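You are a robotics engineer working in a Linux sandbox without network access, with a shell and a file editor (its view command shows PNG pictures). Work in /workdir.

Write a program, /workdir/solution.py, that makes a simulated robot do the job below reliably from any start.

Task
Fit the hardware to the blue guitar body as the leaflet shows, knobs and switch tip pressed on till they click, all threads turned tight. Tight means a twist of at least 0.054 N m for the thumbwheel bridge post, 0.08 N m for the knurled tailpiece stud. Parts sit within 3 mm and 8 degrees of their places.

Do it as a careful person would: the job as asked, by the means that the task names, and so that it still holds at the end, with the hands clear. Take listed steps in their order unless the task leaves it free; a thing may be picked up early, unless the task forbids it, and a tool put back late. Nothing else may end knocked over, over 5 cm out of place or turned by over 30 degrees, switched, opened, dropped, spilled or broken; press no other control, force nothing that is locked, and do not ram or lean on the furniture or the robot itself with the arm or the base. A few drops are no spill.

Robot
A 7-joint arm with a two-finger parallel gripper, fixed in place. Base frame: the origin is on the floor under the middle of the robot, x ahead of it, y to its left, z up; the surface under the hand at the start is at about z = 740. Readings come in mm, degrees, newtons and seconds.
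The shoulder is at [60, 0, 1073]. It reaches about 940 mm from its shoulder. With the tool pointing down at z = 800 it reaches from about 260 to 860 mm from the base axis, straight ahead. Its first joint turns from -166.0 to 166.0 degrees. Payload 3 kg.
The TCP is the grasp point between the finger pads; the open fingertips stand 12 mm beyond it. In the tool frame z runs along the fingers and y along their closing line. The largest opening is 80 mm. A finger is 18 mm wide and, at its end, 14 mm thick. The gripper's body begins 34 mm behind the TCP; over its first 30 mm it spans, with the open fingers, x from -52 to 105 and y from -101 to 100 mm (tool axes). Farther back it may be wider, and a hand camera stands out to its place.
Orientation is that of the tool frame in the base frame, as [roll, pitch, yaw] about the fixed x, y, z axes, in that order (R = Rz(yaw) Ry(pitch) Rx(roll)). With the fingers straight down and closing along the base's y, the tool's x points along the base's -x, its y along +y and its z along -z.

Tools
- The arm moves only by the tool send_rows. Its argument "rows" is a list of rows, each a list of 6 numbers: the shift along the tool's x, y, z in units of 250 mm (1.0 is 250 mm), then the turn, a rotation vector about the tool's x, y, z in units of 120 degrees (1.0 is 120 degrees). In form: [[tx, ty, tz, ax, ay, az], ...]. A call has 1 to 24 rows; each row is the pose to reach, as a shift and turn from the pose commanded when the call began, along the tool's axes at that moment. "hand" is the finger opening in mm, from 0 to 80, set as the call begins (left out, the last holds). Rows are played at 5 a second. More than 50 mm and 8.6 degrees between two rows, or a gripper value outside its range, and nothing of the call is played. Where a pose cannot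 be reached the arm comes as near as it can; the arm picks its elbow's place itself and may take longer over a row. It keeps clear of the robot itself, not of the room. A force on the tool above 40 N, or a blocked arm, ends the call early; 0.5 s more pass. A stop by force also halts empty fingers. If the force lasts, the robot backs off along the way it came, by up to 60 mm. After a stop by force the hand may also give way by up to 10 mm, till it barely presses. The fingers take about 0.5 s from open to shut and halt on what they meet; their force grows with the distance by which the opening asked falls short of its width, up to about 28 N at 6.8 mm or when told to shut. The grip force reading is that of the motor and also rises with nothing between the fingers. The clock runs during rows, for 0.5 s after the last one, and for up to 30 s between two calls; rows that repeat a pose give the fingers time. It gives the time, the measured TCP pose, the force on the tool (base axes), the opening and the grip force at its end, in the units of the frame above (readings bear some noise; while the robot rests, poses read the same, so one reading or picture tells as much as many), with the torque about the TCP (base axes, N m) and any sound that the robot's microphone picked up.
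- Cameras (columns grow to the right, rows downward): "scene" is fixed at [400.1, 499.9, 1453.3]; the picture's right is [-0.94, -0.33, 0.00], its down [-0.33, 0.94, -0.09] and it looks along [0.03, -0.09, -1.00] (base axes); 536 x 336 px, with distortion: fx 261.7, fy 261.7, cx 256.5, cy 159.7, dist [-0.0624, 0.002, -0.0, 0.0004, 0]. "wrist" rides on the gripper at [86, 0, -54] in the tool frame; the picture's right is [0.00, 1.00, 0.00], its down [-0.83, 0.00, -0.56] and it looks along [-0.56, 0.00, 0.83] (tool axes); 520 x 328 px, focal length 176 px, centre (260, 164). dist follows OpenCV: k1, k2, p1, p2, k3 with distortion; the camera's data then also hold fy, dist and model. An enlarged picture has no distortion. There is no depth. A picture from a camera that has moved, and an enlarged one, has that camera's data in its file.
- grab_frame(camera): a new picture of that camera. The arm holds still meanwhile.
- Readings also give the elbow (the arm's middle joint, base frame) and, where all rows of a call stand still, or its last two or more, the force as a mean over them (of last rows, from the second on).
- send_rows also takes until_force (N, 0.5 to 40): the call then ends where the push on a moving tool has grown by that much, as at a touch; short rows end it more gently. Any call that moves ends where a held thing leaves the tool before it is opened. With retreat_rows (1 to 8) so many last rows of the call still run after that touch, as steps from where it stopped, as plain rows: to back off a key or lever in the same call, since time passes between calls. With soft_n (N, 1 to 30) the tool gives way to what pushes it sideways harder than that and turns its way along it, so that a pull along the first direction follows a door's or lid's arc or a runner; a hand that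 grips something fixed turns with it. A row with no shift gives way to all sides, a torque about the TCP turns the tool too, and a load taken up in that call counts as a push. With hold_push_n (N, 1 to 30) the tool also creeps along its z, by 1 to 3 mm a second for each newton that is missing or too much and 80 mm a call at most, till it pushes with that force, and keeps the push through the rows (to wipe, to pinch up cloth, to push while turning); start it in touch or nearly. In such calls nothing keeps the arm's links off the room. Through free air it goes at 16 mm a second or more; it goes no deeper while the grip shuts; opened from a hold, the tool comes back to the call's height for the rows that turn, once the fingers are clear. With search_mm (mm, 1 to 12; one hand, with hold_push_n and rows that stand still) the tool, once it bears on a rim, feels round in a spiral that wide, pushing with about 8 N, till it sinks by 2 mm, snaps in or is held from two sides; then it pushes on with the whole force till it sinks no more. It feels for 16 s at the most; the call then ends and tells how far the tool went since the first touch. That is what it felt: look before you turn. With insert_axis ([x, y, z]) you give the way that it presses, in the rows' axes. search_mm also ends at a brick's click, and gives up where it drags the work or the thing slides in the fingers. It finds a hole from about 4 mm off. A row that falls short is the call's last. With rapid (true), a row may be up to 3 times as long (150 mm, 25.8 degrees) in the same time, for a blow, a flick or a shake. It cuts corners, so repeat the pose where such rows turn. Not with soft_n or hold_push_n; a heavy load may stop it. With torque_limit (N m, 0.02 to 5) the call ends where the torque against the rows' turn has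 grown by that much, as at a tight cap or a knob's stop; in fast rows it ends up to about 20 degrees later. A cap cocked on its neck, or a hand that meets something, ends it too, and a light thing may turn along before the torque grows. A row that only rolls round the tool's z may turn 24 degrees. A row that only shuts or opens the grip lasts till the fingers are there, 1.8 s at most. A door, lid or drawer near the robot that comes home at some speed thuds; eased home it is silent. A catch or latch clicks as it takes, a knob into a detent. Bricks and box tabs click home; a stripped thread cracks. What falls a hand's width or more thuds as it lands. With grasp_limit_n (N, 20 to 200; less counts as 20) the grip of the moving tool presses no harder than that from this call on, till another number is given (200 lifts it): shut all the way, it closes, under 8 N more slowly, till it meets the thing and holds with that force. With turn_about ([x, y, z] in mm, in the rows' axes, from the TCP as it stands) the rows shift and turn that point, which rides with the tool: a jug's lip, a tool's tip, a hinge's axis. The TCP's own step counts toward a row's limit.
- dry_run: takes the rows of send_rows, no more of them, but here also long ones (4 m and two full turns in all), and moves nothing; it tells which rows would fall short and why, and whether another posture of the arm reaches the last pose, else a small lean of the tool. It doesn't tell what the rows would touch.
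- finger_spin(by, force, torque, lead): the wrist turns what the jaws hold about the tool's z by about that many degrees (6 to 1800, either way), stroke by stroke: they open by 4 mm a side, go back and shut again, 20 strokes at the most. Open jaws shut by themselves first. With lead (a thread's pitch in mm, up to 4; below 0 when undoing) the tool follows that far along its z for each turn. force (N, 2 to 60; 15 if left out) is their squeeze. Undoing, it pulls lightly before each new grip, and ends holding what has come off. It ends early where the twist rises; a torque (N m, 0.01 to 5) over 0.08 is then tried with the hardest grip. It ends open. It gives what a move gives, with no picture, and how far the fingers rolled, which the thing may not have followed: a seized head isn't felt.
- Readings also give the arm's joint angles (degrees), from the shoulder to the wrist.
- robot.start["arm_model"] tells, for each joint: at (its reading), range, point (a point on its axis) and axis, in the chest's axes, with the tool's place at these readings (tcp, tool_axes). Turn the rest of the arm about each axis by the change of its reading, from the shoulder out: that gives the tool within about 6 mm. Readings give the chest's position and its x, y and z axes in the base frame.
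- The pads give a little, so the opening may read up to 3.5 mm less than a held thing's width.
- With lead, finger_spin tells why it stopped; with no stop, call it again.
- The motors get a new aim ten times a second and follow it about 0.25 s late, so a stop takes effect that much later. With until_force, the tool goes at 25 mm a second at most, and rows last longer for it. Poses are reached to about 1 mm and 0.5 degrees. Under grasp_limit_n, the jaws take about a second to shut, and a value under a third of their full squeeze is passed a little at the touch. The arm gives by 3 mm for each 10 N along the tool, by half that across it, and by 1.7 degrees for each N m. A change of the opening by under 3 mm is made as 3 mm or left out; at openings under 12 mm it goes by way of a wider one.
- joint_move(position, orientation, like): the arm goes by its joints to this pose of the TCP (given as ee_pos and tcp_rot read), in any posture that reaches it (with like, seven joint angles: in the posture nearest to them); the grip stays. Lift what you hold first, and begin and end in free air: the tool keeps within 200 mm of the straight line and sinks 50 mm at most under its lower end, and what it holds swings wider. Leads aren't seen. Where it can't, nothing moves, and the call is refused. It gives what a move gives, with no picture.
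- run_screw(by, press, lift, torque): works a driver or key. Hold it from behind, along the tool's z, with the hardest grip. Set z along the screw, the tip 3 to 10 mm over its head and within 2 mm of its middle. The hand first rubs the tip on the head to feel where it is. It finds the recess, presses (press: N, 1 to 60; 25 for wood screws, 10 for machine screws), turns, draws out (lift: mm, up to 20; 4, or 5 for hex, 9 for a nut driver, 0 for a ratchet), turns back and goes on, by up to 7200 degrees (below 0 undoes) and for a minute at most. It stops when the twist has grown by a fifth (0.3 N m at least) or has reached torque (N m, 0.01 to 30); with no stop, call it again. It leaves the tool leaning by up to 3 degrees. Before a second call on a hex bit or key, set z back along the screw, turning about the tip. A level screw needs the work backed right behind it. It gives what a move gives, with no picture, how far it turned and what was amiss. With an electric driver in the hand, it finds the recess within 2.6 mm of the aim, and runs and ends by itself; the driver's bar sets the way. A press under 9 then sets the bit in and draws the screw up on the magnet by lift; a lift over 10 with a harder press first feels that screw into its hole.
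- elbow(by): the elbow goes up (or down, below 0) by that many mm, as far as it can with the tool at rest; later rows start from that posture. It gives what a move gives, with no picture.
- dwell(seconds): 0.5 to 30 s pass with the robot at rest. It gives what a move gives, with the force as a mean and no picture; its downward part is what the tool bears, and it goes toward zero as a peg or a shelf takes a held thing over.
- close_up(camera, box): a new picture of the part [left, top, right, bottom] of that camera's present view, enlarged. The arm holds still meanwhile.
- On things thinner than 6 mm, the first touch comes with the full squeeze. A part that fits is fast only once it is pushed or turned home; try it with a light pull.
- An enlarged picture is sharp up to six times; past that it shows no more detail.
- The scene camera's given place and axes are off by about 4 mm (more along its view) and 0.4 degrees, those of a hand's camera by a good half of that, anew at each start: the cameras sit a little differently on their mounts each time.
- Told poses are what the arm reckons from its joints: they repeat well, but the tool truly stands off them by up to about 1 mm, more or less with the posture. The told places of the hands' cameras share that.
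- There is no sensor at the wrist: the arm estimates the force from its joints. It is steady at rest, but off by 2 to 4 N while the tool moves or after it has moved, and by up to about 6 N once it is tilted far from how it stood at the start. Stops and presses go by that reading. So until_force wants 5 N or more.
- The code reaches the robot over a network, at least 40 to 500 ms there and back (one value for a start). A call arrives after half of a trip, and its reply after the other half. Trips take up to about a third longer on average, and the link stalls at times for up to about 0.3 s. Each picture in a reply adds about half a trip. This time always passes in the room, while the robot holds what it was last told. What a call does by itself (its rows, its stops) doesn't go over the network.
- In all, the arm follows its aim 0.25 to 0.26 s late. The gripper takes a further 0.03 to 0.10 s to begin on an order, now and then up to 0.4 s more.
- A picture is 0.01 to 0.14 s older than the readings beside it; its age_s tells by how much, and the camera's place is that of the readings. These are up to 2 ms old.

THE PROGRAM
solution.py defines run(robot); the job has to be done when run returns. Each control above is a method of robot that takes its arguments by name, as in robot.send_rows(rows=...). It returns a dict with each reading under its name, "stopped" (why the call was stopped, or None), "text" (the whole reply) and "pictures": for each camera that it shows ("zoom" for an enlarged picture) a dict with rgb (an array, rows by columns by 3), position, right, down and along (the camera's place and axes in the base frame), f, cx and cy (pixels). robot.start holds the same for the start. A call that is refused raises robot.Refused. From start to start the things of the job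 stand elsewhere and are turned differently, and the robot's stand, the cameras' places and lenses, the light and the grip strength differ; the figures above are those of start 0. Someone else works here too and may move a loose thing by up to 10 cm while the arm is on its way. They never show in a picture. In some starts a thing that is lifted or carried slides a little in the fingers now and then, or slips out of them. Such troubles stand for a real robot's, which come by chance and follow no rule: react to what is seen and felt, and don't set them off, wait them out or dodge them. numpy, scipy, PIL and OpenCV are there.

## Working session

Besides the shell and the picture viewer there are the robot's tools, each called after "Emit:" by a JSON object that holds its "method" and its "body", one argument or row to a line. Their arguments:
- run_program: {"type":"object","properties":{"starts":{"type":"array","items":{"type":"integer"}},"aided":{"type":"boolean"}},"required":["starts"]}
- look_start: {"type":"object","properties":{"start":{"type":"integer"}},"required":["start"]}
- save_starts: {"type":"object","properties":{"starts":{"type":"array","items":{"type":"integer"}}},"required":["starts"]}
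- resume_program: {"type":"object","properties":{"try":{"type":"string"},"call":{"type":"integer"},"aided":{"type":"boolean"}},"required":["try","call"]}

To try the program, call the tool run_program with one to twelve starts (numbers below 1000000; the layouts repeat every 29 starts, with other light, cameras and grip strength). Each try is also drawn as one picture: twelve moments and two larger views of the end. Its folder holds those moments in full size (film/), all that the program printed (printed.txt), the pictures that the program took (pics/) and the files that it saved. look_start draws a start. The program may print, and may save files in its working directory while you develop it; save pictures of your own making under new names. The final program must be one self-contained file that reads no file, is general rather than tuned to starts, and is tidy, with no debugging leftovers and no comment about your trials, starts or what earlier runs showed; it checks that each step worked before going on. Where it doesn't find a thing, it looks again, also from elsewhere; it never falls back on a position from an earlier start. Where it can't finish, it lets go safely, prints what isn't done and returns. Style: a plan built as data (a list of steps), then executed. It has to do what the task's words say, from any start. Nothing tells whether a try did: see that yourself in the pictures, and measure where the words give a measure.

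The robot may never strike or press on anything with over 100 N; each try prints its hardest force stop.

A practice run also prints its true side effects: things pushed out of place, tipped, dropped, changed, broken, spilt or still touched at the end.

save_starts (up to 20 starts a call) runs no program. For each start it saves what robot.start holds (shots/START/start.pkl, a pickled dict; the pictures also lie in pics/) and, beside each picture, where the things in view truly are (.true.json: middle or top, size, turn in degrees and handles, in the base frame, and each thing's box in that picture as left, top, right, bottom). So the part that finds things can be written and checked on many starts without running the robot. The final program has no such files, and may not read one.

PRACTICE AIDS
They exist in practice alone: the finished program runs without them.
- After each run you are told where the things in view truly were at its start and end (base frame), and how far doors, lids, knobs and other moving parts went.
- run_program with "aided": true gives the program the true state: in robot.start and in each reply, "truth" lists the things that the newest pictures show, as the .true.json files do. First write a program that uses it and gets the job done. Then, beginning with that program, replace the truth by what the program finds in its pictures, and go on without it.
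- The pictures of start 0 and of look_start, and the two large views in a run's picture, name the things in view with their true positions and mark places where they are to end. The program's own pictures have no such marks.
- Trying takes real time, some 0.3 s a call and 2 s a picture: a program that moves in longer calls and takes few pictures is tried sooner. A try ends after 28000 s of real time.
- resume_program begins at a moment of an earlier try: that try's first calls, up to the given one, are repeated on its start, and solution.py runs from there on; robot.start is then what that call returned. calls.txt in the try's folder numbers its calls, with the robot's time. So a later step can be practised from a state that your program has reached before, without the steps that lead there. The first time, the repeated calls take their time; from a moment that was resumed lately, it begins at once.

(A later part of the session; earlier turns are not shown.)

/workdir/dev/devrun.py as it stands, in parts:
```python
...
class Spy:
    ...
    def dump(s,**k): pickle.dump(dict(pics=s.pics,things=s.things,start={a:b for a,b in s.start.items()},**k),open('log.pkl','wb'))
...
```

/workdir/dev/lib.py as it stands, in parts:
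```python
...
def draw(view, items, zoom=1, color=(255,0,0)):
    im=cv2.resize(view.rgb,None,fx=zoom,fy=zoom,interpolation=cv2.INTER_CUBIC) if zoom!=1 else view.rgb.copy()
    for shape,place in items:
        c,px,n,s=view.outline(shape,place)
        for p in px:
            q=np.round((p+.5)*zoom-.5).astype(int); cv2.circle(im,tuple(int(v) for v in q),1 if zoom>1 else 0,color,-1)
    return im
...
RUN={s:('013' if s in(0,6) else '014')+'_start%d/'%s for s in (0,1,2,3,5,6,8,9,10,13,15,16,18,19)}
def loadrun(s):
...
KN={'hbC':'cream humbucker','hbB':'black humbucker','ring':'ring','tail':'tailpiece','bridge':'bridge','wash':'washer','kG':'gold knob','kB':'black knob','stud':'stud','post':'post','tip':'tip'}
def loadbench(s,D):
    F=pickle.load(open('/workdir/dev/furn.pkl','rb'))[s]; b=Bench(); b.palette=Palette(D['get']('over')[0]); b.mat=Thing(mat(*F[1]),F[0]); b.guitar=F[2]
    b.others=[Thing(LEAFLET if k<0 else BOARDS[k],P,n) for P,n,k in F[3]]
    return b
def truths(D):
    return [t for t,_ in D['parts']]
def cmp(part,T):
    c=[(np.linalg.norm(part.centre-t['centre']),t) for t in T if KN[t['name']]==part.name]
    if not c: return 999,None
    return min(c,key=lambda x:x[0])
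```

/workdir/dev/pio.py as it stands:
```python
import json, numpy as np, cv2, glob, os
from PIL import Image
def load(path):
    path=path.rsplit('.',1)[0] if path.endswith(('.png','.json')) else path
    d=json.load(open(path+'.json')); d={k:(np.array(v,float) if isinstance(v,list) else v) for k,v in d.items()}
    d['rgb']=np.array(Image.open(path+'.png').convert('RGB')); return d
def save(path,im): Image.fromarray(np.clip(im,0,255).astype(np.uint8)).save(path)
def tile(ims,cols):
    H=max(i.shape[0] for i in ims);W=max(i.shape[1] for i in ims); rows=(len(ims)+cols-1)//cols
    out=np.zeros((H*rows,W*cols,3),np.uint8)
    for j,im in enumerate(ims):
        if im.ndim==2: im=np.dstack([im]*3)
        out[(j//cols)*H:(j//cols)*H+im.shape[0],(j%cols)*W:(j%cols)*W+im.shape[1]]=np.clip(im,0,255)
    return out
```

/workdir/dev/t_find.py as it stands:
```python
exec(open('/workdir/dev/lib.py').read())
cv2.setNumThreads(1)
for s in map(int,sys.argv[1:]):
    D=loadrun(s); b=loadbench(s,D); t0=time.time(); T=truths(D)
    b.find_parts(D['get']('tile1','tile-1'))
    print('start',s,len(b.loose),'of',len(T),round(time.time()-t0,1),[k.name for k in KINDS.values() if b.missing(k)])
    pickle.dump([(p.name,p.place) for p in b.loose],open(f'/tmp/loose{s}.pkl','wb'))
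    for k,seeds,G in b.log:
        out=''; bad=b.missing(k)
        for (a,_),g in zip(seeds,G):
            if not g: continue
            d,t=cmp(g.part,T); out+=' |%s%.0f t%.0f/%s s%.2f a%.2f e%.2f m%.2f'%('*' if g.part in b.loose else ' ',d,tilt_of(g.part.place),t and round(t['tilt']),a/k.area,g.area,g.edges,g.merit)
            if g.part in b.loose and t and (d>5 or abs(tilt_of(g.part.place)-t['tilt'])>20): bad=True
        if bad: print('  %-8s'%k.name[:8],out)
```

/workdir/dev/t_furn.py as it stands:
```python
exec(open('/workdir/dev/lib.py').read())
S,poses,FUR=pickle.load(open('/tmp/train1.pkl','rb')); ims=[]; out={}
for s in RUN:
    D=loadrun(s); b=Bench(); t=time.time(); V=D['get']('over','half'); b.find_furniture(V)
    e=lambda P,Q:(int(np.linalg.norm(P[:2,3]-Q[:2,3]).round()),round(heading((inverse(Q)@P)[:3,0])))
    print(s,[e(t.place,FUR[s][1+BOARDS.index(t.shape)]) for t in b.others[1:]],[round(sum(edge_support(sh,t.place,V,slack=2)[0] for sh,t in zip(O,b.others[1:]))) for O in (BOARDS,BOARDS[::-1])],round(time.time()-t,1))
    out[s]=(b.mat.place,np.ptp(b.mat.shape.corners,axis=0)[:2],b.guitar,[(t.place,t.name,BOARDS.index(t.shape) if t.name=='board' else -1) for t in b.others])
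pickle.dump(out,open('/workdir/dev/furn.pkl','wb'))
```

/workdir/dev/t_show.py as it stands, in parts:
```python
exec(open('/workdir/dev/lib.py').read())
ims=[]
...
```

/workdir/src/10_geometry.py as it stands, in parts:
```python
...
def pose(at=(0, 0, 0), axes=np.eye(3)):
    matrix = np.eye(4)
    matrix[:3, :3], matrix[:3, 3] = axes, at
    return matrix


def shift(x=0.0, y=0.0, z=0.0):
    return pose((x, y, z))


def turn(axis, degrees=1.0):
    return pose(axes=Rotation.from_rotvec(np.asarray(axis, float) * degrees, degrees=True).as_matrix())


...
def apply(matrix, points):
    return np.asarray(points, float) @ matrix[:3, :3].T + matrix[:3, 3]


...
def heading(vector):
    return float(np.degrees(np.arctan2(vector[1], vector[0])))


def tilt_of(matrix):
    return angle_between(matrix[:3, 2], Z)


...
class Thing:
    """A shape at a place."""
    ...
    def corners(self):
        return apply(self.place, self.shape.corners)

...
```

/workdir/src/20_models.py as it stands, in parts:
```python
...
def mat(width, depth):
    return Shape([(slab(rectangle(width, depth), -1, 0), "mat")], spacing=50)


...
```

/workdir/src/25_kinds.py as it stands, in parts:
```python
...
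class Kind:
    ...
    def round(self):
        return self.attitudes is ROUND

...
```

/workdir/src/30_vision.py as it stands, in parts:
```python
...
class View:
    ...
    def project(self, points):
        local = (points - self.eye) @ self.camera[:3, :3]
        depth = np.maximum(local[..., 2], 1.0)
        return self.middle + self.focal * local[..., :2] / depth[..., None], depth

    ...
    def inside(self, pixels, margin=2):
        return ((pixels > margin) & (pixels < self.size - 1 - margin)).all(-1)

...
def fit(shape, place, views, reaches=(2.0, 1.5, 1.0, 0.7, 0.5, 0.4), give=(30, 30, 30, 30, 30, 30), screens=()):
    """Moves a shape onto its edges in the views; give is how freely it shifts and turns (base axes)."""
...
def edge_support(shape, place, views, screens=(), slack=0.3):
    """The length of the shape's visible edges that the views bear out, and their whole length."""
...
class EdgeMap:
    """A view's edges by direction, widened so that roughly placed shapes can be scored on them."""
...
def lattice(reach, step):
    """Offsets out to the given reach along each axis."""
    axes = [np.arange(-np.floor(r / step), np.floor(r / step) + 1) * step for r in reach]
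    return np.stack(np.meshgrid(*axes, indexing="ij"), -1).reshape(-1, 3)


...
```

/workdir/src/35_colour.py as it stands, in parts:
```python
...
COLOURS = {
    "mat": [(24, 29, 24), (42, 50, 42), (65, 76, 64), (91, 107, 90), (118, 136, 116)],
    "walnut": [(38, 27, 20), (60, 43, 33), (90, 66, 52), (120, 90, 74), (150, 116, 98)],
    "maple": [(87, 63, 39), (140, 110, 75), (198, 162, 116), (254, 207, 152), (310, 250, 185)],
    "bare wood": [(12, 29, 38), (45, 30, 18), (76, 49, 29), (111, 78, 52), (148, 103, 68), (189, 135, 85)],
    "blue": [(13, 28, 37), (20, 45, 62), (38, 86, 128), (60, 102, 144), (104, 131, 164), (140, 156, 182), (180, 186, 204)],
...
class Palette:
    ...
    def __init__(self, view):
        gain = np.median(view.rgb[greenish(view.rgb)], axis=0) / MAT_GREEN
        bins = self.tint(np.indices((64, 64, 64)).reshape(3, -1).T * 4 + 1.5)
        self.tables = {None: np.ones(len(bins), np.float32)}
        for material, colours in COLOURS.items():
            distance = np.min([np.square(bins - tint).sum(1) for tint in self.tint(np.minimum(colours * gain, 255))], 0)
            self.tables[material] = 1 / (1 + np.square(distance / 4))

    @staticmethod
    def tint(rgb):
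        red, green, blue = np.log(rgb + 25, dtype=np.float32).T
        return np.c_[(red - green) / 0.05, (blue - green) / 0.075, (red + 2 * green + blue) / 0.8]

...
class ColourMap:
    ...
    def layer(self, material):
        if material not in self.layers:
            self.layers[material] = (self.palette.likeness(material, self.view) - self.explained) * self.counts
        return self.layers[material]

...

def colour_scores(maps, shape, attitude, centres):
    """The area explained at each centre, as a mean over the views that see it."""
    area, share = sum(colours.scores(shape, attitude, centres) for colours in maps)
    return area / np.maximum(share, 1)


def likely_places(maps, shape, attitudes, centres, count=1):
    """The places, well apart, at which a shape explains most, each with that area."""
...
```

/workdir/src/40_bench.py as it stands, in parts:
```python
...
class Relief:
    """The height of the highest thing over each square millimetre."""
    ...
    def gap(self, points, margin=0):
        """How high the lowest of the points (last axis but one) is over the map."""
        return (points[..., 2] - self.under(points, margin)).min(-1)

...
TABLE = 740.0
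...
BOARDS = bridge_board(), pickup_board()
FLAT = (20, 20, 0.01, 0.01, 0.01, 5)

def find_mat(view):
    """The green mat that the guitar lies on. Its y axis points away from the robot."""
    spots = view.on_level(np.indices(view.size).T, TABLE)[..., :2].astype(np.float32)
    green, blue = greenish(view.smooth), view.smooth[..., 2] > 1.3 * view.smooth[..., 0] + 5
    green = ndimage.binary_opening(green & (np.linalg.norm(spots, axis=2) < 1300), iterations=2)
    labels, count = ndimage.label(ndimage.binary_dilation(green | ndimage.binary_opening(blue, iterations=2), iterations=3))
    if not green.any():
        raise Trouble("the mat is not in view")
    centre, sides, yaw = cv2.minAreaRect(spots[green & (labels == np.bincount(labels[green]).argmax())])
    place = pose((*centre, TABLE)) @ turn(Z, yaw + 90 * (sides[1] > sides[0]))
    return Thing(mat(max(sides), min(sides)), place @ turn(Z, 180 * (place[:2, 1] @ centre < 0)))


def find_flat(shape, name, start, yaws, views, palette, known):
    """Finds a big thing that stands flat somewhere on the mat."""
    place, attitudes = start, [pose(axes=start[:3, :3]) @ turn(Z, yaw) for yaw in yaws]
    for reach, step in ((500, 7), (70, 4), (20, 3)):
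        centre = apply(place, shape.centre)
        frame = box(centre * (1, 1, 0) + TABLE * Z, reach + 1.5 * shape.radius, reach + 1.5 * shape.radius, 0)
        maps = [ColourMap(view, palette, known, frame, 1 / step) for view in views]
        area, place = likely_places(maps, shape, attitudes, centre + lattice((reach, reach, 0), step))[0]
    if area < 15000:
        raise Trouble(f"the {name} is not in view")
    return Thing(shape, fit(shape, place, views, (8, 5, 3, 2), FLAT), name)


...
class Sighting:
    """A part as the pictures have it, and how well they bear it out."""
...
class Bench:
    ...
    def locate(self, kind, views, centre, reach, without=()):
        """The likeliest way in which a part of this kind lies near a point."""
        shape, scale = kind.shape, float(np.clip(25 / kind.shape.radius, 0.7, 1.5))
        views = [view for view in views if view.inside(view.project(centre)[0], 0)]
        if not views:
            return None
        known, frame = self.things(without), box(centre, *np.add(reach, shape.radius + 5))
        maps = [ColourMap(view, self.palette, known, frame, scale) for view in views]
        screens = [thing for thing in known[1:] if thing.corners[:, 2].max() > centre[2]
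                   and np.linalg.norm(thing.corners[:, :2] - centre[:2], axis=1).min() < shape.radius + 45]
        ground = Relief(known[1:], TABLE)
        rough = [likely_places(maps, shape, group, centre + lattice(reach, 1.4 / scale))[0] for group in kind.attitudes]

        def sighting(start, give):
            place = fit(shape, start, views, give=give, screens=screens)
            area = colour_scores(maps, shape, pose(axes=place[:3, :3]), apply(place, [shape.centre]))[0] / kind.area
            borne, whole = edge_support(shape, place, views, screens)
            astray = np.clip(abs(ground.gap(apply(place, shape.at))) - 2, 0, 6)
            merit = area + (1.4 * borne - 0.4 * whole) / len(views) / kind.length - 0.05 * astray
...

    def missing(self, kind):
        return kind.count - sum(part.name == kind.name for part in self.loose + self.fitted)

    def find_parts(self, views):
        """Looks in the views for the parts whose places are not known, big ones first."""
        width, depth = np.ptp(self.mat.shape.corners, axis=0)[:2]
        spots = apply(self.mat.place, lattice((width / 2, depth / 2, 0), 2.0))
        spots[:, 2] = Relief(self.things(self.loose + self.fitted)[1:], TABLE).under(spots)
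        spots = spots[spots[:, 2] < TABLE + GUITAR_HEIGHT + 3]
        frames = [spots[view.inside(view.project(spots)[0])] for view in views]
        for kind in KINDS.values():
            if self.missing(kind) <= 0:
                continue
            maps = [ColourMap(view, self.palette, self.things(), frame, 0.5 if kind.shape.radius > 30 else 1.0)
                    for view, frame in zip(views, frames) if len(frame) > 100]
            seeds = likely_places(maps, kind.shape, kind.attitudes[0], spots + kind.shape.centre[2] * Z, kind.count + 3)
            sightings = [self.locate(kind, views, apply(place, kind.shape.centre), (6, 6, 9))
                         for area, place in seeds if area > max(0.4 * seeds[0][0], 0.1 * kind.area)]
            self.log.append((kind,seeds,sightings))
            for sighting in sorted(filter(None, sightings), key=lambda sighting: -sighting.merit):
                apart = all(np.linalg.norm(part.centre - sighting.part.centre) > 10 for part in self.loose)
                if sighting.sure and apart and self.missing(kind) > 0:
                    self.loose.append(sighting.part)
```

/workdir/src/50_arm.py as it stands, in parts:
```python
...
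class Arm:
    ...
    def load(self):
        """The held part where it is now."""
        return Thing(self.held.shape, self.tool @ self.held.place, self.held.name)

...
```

View /tmp/o.png

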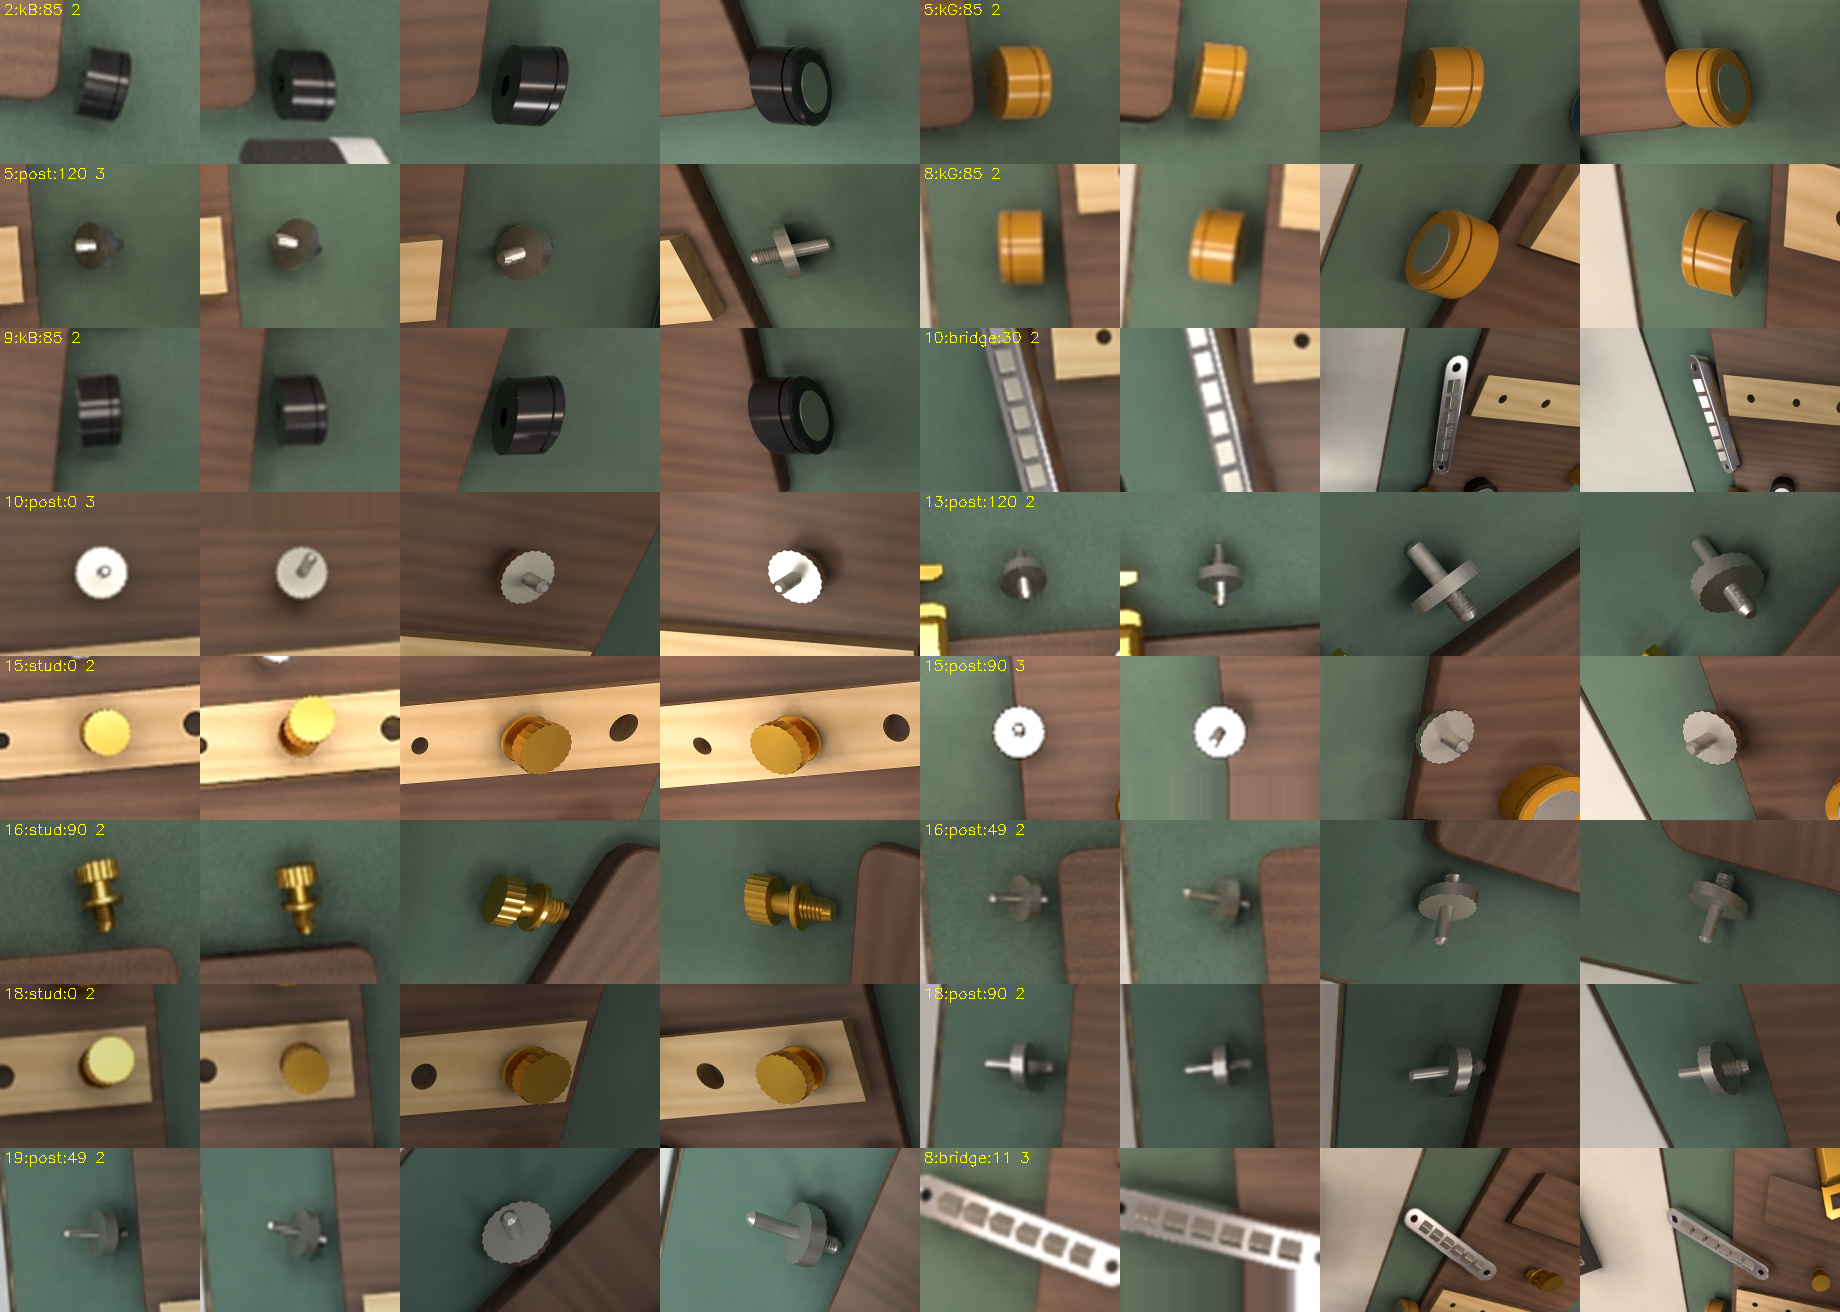

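```bash
cd /workdir; cat > dev/t_loc.py <<'EOF'
exec(open('/workdir/dev/lib.py').read())
cv2.setNumThreads(1)
rng=np.random.default_rng(0); only=os.environ.get('K','').split(',')
for s in map(int,sys.argv[1:]):
    D=loadrun(s); b=loadbench(s,D); R=[]; t0=time.time()
    b.loose=[Thing(KINDS[n].shape,P,n) for n,P in pickle.load(open(f'/tmp/loose{s}.pkl','rb'))]
    b.loose=[p for p in b.loose if p.name=='tip' or cmp(p,truths(D))[0]<12]
    for t,P in D['parts']:
        if only!=[''] and t['name'] not in only: continue
        k=KINDS[KN[t['name']]]; c=np.array(t['centre'])
        g=b.locate(k,P,c+rng.uniform(-3,3,3),(7,7,9),[p for p in b.loose if p.name==k.name and np.linalg.norm(p.centre-c)<14])
        R.append((t,g and (g.part.place,g.part.centre-c,g.area,g.edges,g.merit)))
    pickle.dump((R,time.time()-t0),open(f'/tmp/loc{s}.pkl','wb'))
EOF
cat > dev/t_locrep.py <<'EOF'
exec(open('/workdir/dev/lib.py').read())
from collections import defaultdict
E=defaultdict(list); ims=[]; T=0
for s in RUN:
    R,dt=pickle.load(open(f'/tmp/loc{s}.pkl','rb')); T+=dt; D=None
    bias=np.median([g[1] for t,g in R if g] or [[0,0,0]],0)
    for i,(t,g) in enumerate(R):
        if g: e=g[1]-bias; dtilt=tilt_of(g[0])-t['tilt']; dy=0 if KINDS[KN[t['name']]].round else (heading(g[0][:3,0])-t['yaw']+90)%180-90
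        if not g or np.linalg.norm(e)>2 or abs(dtilt)>5:
            print(s,t['name'],'tilt',round(t['tilt']),*(['got %.0f'%tilt_of(g[0]),e.round(1),'a%.2f e%.2f m%.2f'%g[2:]] if g else ['none']))
            D=D or loadrun(s); V=[P for u,P in D['parts'] if u==t][0]
            im=np.hstack([cv2.resize(draw(v,[(KINDS[KN[t['name']]].shape,g[0])] if g else [],2),(310,196),interpolation=cv2.INTER_AREA) for v in V]); cv2.putText(im,f"{s} {t['name']}",(3,14),0,.5,(255,255,0)); ims.append(im)
        else: E[t['name']].append([*e,dtilt,*g[2:]])
for n,e in E.items(): e=np.array(e); print('%-7s'%n,len(e),'sd',e[:,:4].std(0).round(1),'mean z,tilt',e[:,2:4].mean(0).round(1),'min aem',e[:,4:].min(0).round(2))
print('time',round(T),'bad',len(ims))
if ims: save('/tmp/o.png',tile(ims[:21],3))
EOF
cat > dev/loc.sh <<'EOF'
export OMP_NUM_THREADS=1; python dev/t_loc.py 0 1 2 3 5 6 8 & python dev/t_loc.py 9 10 13 15 16 18 19; wait; python dev/t_locrep.py
EOF
sh dev/loc.sh
```

```text
Traceback (most recent call last):
  File "/workdir/dev/t_loc.py", line 6, in <module>
    b.loose=[Thing(KINDS[n].shape,P,n) for n,P in pickle.load(open(f'/tmp/loose{s}.pkl','rb'))]
                                                              ~~~~^^^^^^^^^^^^^^^^^^^^^^^^^^^
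FileNotFoundError: [Errno 2] No such file or directory: '/tmp/loose0.pkl'
Traceback (most recent call last):
  File "/workdir/dev/t_locrep.py", line 5, in <module>
    R,dt=pickle.load(open(f'/tmp/loc{s}.pkl','rb')); T+=dt; D=None
                     ~~~~^^^^^^^^^^^^^^^^^^^^^^^^^
FileNotFoundError: [Errno 2] No such file or directory: '/tmp/loc0.pkl'
```

View /tmp/o.png

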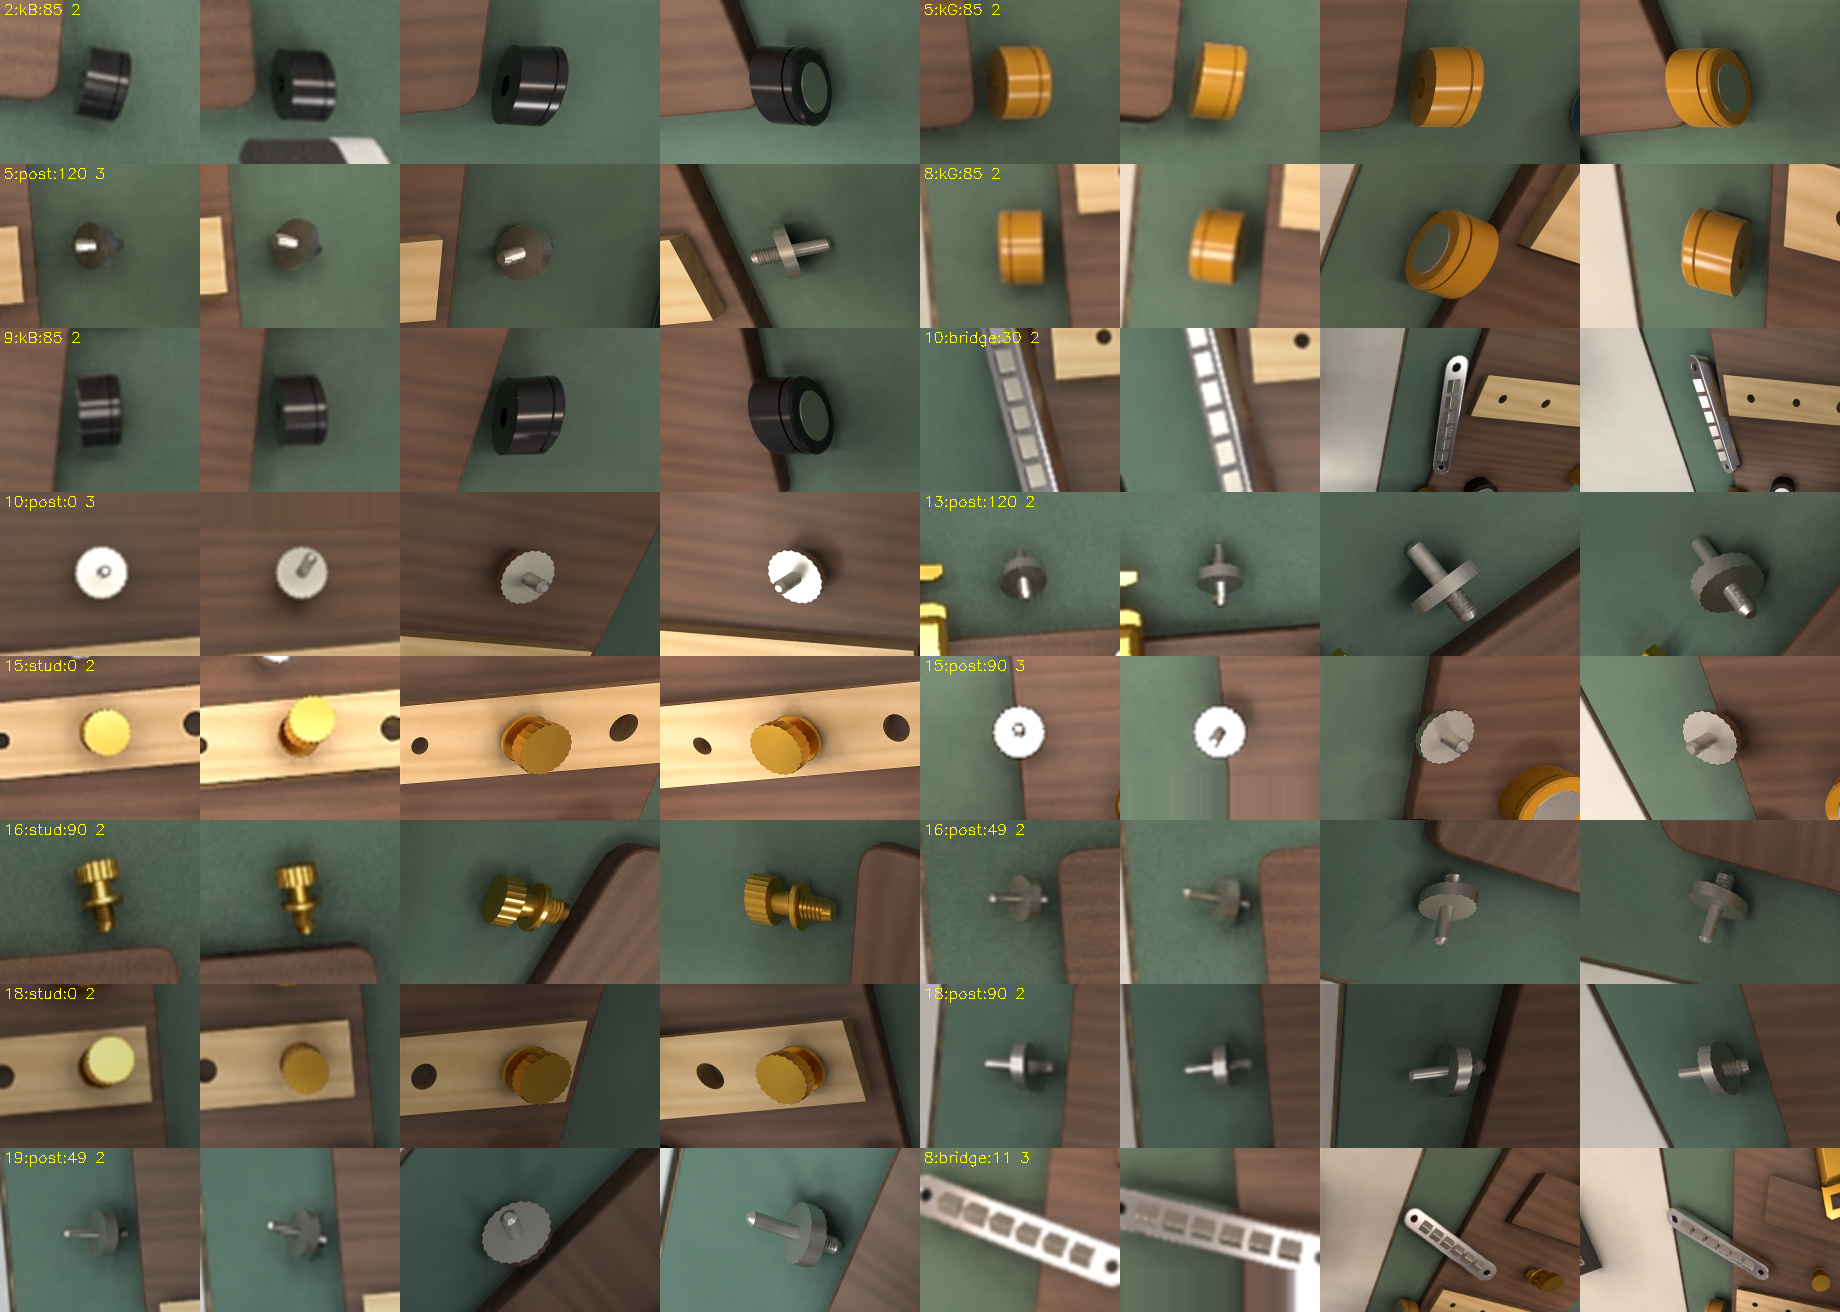

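```bash
cd /workdir; export OMP_NUM_THREADS=1; python dev/t_find.py 0 >/dev/null & python dev/t_find.py 1 >/dev/null; wait; python dev/t_loc.py 0 1 2 3 & python dev/t_loc.py 5 6 8; wait; python dev/t_locrep.py
```

```text
0 wash tilt 0 got 1 [2.1 0.1 0.1] a0.68 e0.77 m1.30
2 kB tilt 85 none
3 bridge tilt 18 got 23 [-0.8  0.2  0.1] a0.59 e0.60 m0.97
6 tail tilt 8 got 16 [-0.2  0.5 -0.9] a0.72 e0.48 m0.93
9 kB tilt 85 got 77 [-1.1  1.5  0.8] a0.11 e0.25 m0.07
10 tail tilt 13 got 172 [ 0.6 -0.1 -1.9] a0.80 e0.41 m0.85
15 bridge tilt 9 got 157 [ 0.6  0.8 -3.2] a0.53 e0.51 m0.64
16 tail tilt 16 got 21 [ 0.6 -0.7 -1.6] a0.75 e0.46 m0.90
18 tail tilt 8 got 28 [-0.7  0.2 -1.9] a0.73 e0.51 m0.83
18 bridge tilt 0 got 7 [ 0.   0.2 -0. ] a0.54 e0.53 m0.88
hbC     14 sd [0.5 0.5 0.3 1. ] mean z,tilt [0.2 0.7] min aem [0.81 0.48 1.14]
hbB     14 sd [0.6 0.6 0.3 0.8] mean z,tilt [0.5 0.9] min aem [0.69 0.54 1.02]
ring    28 sd [0.5 0.6 0.4 0.4] mean z,tilt [-0.3  0.4] min aem [0.76 0.6  0.96]
kG      28 sd [0.3 0.5 0.2 0.6] mean z,tilt [0.2 0.9] min aem [0.49 0.54 1.03]
post    28 sd [0.3 0.4 0.4 0.5] mean z,tilt [0.1 0.4] min aem [0.28 0.54 0.67]
stud    28 sd [0.4 0.4 0.3 0.6] mean z,tilt [-0.1  0.9] min aem [0.43 0.56 1.09]
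kB      26 sd [0.3 0.4 0.2 0.3] mean z,tilt [0.2 0.6] min aem [0.43 0.58 0.84]
tail    10 sd [0.4 0.3 0.7 1.4] mean z,tilt [-0.3  1.6] min aem [0.65 0.41 0.82]
bridge  11 sd [0.4 0.2 0.2 1.3] mean z,tilt [-0.1  1.3] min aem [0.5  0.44 0.76]
wash    13 sd [0.5 0.4 0.1 0.5] mean z,tilt [-0.1  1.4] min aem [0.32 0.67 0.86]
tip     3 sd [0.4 0.7 0.2 0.1] mean z,tilt [0.1 0.5] min aem [0.93 0.8  1.67]
time 176 bad 10
```

View /tmp/o.png

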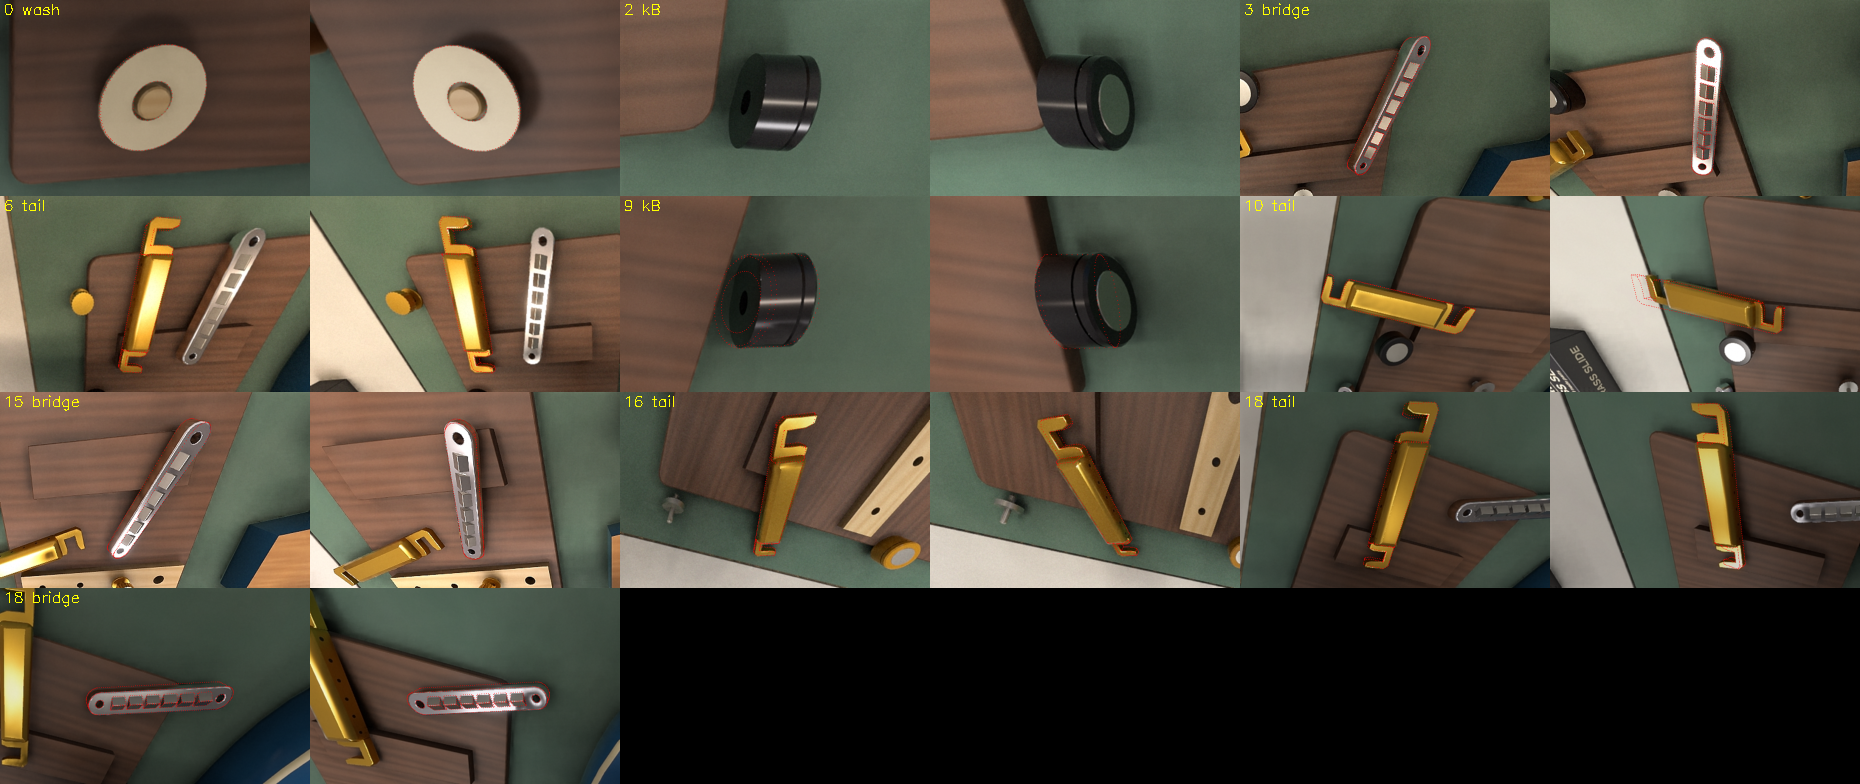

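```bash
cd /workdir; cat > dev/t_mat.py <<'EOF'
exec(open('/workdir/dev/lib.py').read())
ims=[]
for s in RUN:
    D=loadrun(s); v=D['get']('over')[0]; m=find_mat(v); print(s,np.ptp(m.shape.corners,axis=0)[:2].round(),end=' ')
    if s in(10,5,18,0):
        im=v.rgb.copy(); cv2.polylines(im,[np.int32(v.project(m.corners[4:])[0])],True,(255,255,0)); ims.append(im)
save('/tmp/o.png',tile(ims,2))
EOF
python dev/t_mat.py
```

```text
0 [982. 663.] 1 [982. 649.] 2 [984. 706.] 3 [980. 682.] 5 [981. 645.] 6 [978. 695.] 8 [978. 664.] 9 [978. 678.] 10 [998. 658.] 13 [984. 657.] 15 [982. 651.] 16 [982. 701.] 18 [983. 698.] 19 [985. 665.] 
```

View /tmp/o.png

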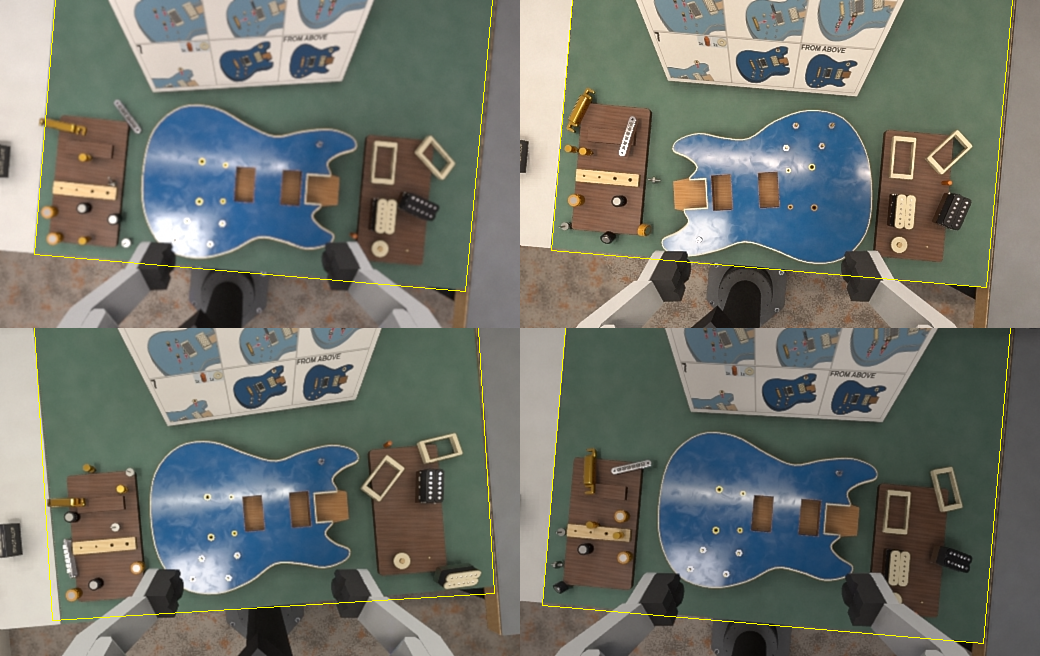

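```bash
cd /workdir; python - <<'EOF'
p='src/35_colour.py'; s=open(p).read()
s=s.replace('''    "mat": [(24, 29, 24), (42, 50, 42),''','''    "mat": [(42, 50, 42),''')
s=s.replace('''    "walnut": [(38, 27, 20), (60, 43, 33),''','''    "walnut": [(60, 43, 33),''')
s=s.replace('''        for material, colours in COLOURS.items():
            distance = np.min([np.square(bins - tint).sum(1) for tint in self.tint(np.minimum(colours * gain, 255))], 0)
            self.tables[material] = 1 / (1 + np.square(distance / 4))
''','''        for material, colours in COLOURS.items():
            tints = self.tint(np.minimum([0.6 * np.array(colours[0]), *colours] * gain, 255))
            likeness = [1 / (1 + np.square(np.square(bins - tint).sum(1) / 4)) for tint in tints]
            self.tables[material] = np.max([0.5 * likeness[0], *likeness[1:]], 0)
''')
s=s.replace('''            self.layers[material] = (self.palette.likeness(material, self.view) - self.explained) * self.counts
''','''            gain = self.palette.likeness(material, self.view) - self.explained
            self.layers[material] = np.maximum(gain, -0.4 if material == "chrome" else -1) * self.counts
''')
old=s[s.index('def colour_scores'):]
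new='''    def blobs(self, material, radius, centres):
        """How much more of a material there is within a radius of each point than round about, and if it is in view."""
        pixels, depth = self.view.project(centres)
        seen = self.view.inside(pixels, 0)
        layer, scale = np.maximum(self.layer(material), 0), self.view.focal / np.median(depth)
        inner, outer = (cv2.GaussianBlur(layer, (0, 0), k * radius * scale) for k in (0.5, 1.0))
        return np.array([ndimage.map_coordinates(image, pixels.T[::-1], order=0) * seen
                         for image in (inner - 1.5 * outer, self.counts)])


def mean_over_views(results):
    total, share = sum(results)
    return total / np.maximum(share, 1)


def by_colour(maps, shape):
    """A function that scores a shape in an attitude at many centres by the area that it explains."""
    return lambda attitude, centres: mean_over_views(colours.scores(shape, attitude, centres) for colours in maps)


def peaks(scores, centres, count, apart):
    """The indices of the highest scores at places well apart."""
    scores, found = scores.copy(), []
    for _ in range(count):
        found.append(scores.argmax())
        scores[np.linalg.norm(centres - centres[found[-1]], axis=1) < apart] = -np.inf
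    return found


def likeliest(score, shape, attitudes, centres):
    """The highest score of a shape in any of the attitudes at any of the centres, and its place there."""
    scores = np.array([score(attitude, centres) for attitude in attitudes])
    which, spot = np.unravel_index(scores.argmax(), scores.shape)
    return scores.max(), pose(centres[spot]) @ attitudes[which] @ pose(-shape.centre)


def improve(score, shape, place, axes, steps):
    """Turns and shifts a shape, step by step, to where it scores highest."""
    for step in steps:
        for axis in axes:
            centres = apply(place, shape.centre) + lattice((2.4, 2.4, 3.2), 0.8)
            attitudes = [pose(axes=place[:3, :3]) @ turn(axis, sign * step) for sign in (0, 1, -1)]
            place = likeliest(score, shape, attitudes, centres)[1]
    return place
'''
open(p,'w').write(s.replace(old,new))

p='src/40_bench.py'; s=open(p).read()
s=s.replace("area, place = likely_places(maps, shape, attitudes, centre + lattice((reach, reach, 0), step))[0]","area, place = likeliest(by_colour(maps, shape), shape, attitudes, centre + lattice((reach, reach, 0), step))")
old=s[s.index('    centre, sides, yaw = cv2.minAreaRect'):s.index('def find_flat')]
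new='''    spots = spots[green & (labels == np.bincount(labels[green]).argmax())]
    centre, sides, yaw = cv2.minAreaRect(spots)
    axes = [turn(Z, yaw + 90 * (sides[1] > sides[0]) + change) for change in np.arange(-5, 5, 0.25)]
    axes = min(axes, key=lambda frame: np.ptp(spots @ frame[:2, 0]))
    axes = axes @ turn(Z, 180 * (axes[:2, 1] @ centre < 0))
    low, high = np.percentile(spots @ axes[:2, :2], (0.02, 99.98), axis=0)
    return Thing(mat(*(high - low)), axes @ shift(*(low + high) / 2, TABLE))


'''
s=s.replace(old,new)
old=s[s.index('        ground = Relief(known[1:], TABLE)'):s.index('    def missing')]
new='''        ground, colours = Relief(known[1:], TABLE), by_colour(maps, shape)
        edge_maps = [EdgeMap(view, centre, 0.8) for view in views]

        def score(attitude, centres):
            place = pose(centres.mean(0)) @ attitude @ pose(-shape.centre)
            edges = sum(edge_map.scores(shape, place, centres - centres.mean(0)) for edge_map in edge_maps)
            return colours(attitude, centres) / kind.area + 1.5 * edges / len(views) / kind.length

        def sighting(start, give, favour=0.0):
            place = fit(shape, start, views, give=give, screens=screens)
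            area = colours(pose(axes=place[:3, :3]), apply(place, [shape.centre]))[0] / kind.area
            borne, whole = edge_support(shape, place, views, screens)
            astray = np.clip(abs(ground.gap(apply(place, shape.at))) - 2, 0, 6)
            merit = area + (2.0 * borne - 0.6 * whole) / len(views) / kind.length - 0.05 * astray + favour
            return Sighting(Thing(shape, place, kind.name), area, borne / max(whole, 1), merit)

        centres = centre + lattice(reach, 1.4 / scale)
        rough = [likeliest(colours, shape, group, centres) for group in kind.attitudes]
        if max(area for area, _ in rough) < 0.08 * kind.area:
            return None
        sightings = [sighting(improve(score, shape, rough[0][1], [Z], [0] if kind.round else [3, 2]), FLAT_PART, 0.08)]
        for _, place in [rough[0], *sorted(rough[1:], key=lambda pair: -pair[0])[:3]]:
            place = improve(score, shape, place, (X, Y) if kind.round else (X, Z, Y), (12, 8, 4))
            sightings.append(sighting(place, (8, 8, 5, 10, 10, 10), 0 if kind.round else -tilt_of(place) / 900))
        return max(sightings, key=lambda sighting: sighting.merit)

'''
s=s.replace(old,new)
old=s[s.index('            seeds = likely_places(maps, kind.shape'):s.index('            for sighting in sorted(filter')]
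new='''            centres = spots + kind.shape.centre[2] * Z
            if kind.round:
                material = kind.shape.solids[0].material
                scores = mean_over_views(colours.blobs(material, kind.shape.radius, centres) for colours in maps)
            else:
                scores = np.max([by_colour(maps, kind.shape)(attitude, centres) for attitude in kind.attitudes[0]], 0)
            seeds = [spot for spot in peaks(scores, centres, kind.count + 3, kind.shape.radius)
                     if scores[spot] > (0.1 if kind.round else 0.5) * scores.max()]
            sightings = [self.locate(kind, views, centres[spot], (8, 8, 10)) for spot in seeds]
            self.log.append((kind,[(scores[k]*(kind.area if kind.round else 1),0) for k in seeds],sightings))
'''
s=s.replace(old,new)
s=s.replace("FLAT = (20, 20, 0.01, 0.01, 0.01, 5)","FLAT, FLAT_PART = (20, 20, 0.01, 0.01, 0.01, 5), (8, 8, 5, 0.01, 0.01, 10)")
open(p,'w').write(s)
EOF
python dev/t_furn.py | cut -c1-40 | tr '\n' ';'; sh dev/loc.sh
```

```text
0 [(1, 0), (1, 0)] [4591, 3263] 6.2;1 [(1, 0), (0, 0)] [3307, 4384] 5.8;2 [(2, 0), (1, 0)] [4081, 2913] 5.7;3 [(1, 0), (1, 0)] [4631, 3236] 5.6;5 [(2, 0), (2, 0)] [4806, 3632] 5.8;6 [(1, 0), (2, 0)] [2971, 4050] 5.7;8 [(2, 0), (0, 0)] [4435, 3073] 6.0;9 [(2, 0), (2, 0)] [4238, 3013] 6.0;10 [(1, 0), (3, -2)] [2921, 3873] 6.0;13 [(2, -1), (3, 0)] [3421, 4929] 5.7;15 [(1, 0), (2, 0)] [3816, 5143] 5.8;16 [(0, 0), (1, 0)] [3581, 4704] 5.7;18 [(1, 0), (44, 1)] [4159, 3006] 5.8;19 [(1, 0), (1, 0)] [4566, 3121] 5.9;0 wash tilt 0 got 0 [2.1 0.1 0.1] a0.68 e0.79 m1.66
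3 tail tilt 18 got 20 [0.4 1.2 2.7] a0.65 e0.38 m0.78
3 bridge tilt 18 got 23 [-0.9  0.2  0.2] a0.65 e0.60 m1.14
hbC     14 sd [0.5 0.5 0.3 0.5] mean z,tilt [ 0.2 -0.1] min aem [0.82 0.48 1.23]
hbB     14 sd [0.5 0.6 0.3 0.9] mean z,tilt [0.5 0.4] min aem [0.76 0.51 1.21]
ring    28 sd [0.5 0.6 0.4 0.3] mean z,tilt [-0.3  0. ] min aem [0.76 0.6  1.22]
kG      28 sd [0.3 0.4 0.2 0.1] mean z,tilt [ 0.2 -0. ] min aem [0.55 0.53 1.24]
post    28 sd [0.3 0.4 0.4 0.2] mean z,tilt [0.1 0.1] min aem [0.39 0.54 0.92]
stud    28 sd [0.4 0.4 0.3 0.4] mean z,tilt [-0.2  0.1] min aem [0.43 0.56 1.35]
kB      28 sd [0.3 0.4 0.2 0.2] mean z,tilt [0.2 0.1] min aem [0.22 0.58 0.95]
tail    13 sd [0.4 0.2 0.3 0.6] mean z,tilt [-0.5  0.1] min aem [0.66 0.48 1.1 ]
bridge  13 sd [0.4 0.3 0.4 0.6] mean z,tilt [-0.3 -0. ] min aem [0.54 0.44 0.95]
wash    13 sd [0.4 0.4 0.2 0.7] mean z,tilt [-0.1  0.2] min aem [0.32 0.67 1.18]
tip     3 sd [0.4 0.7 0.2 0.3] mean z,tilt [0.1 0.2] min aem [0.92 0.8  1.96]
time 174 bad 3
```

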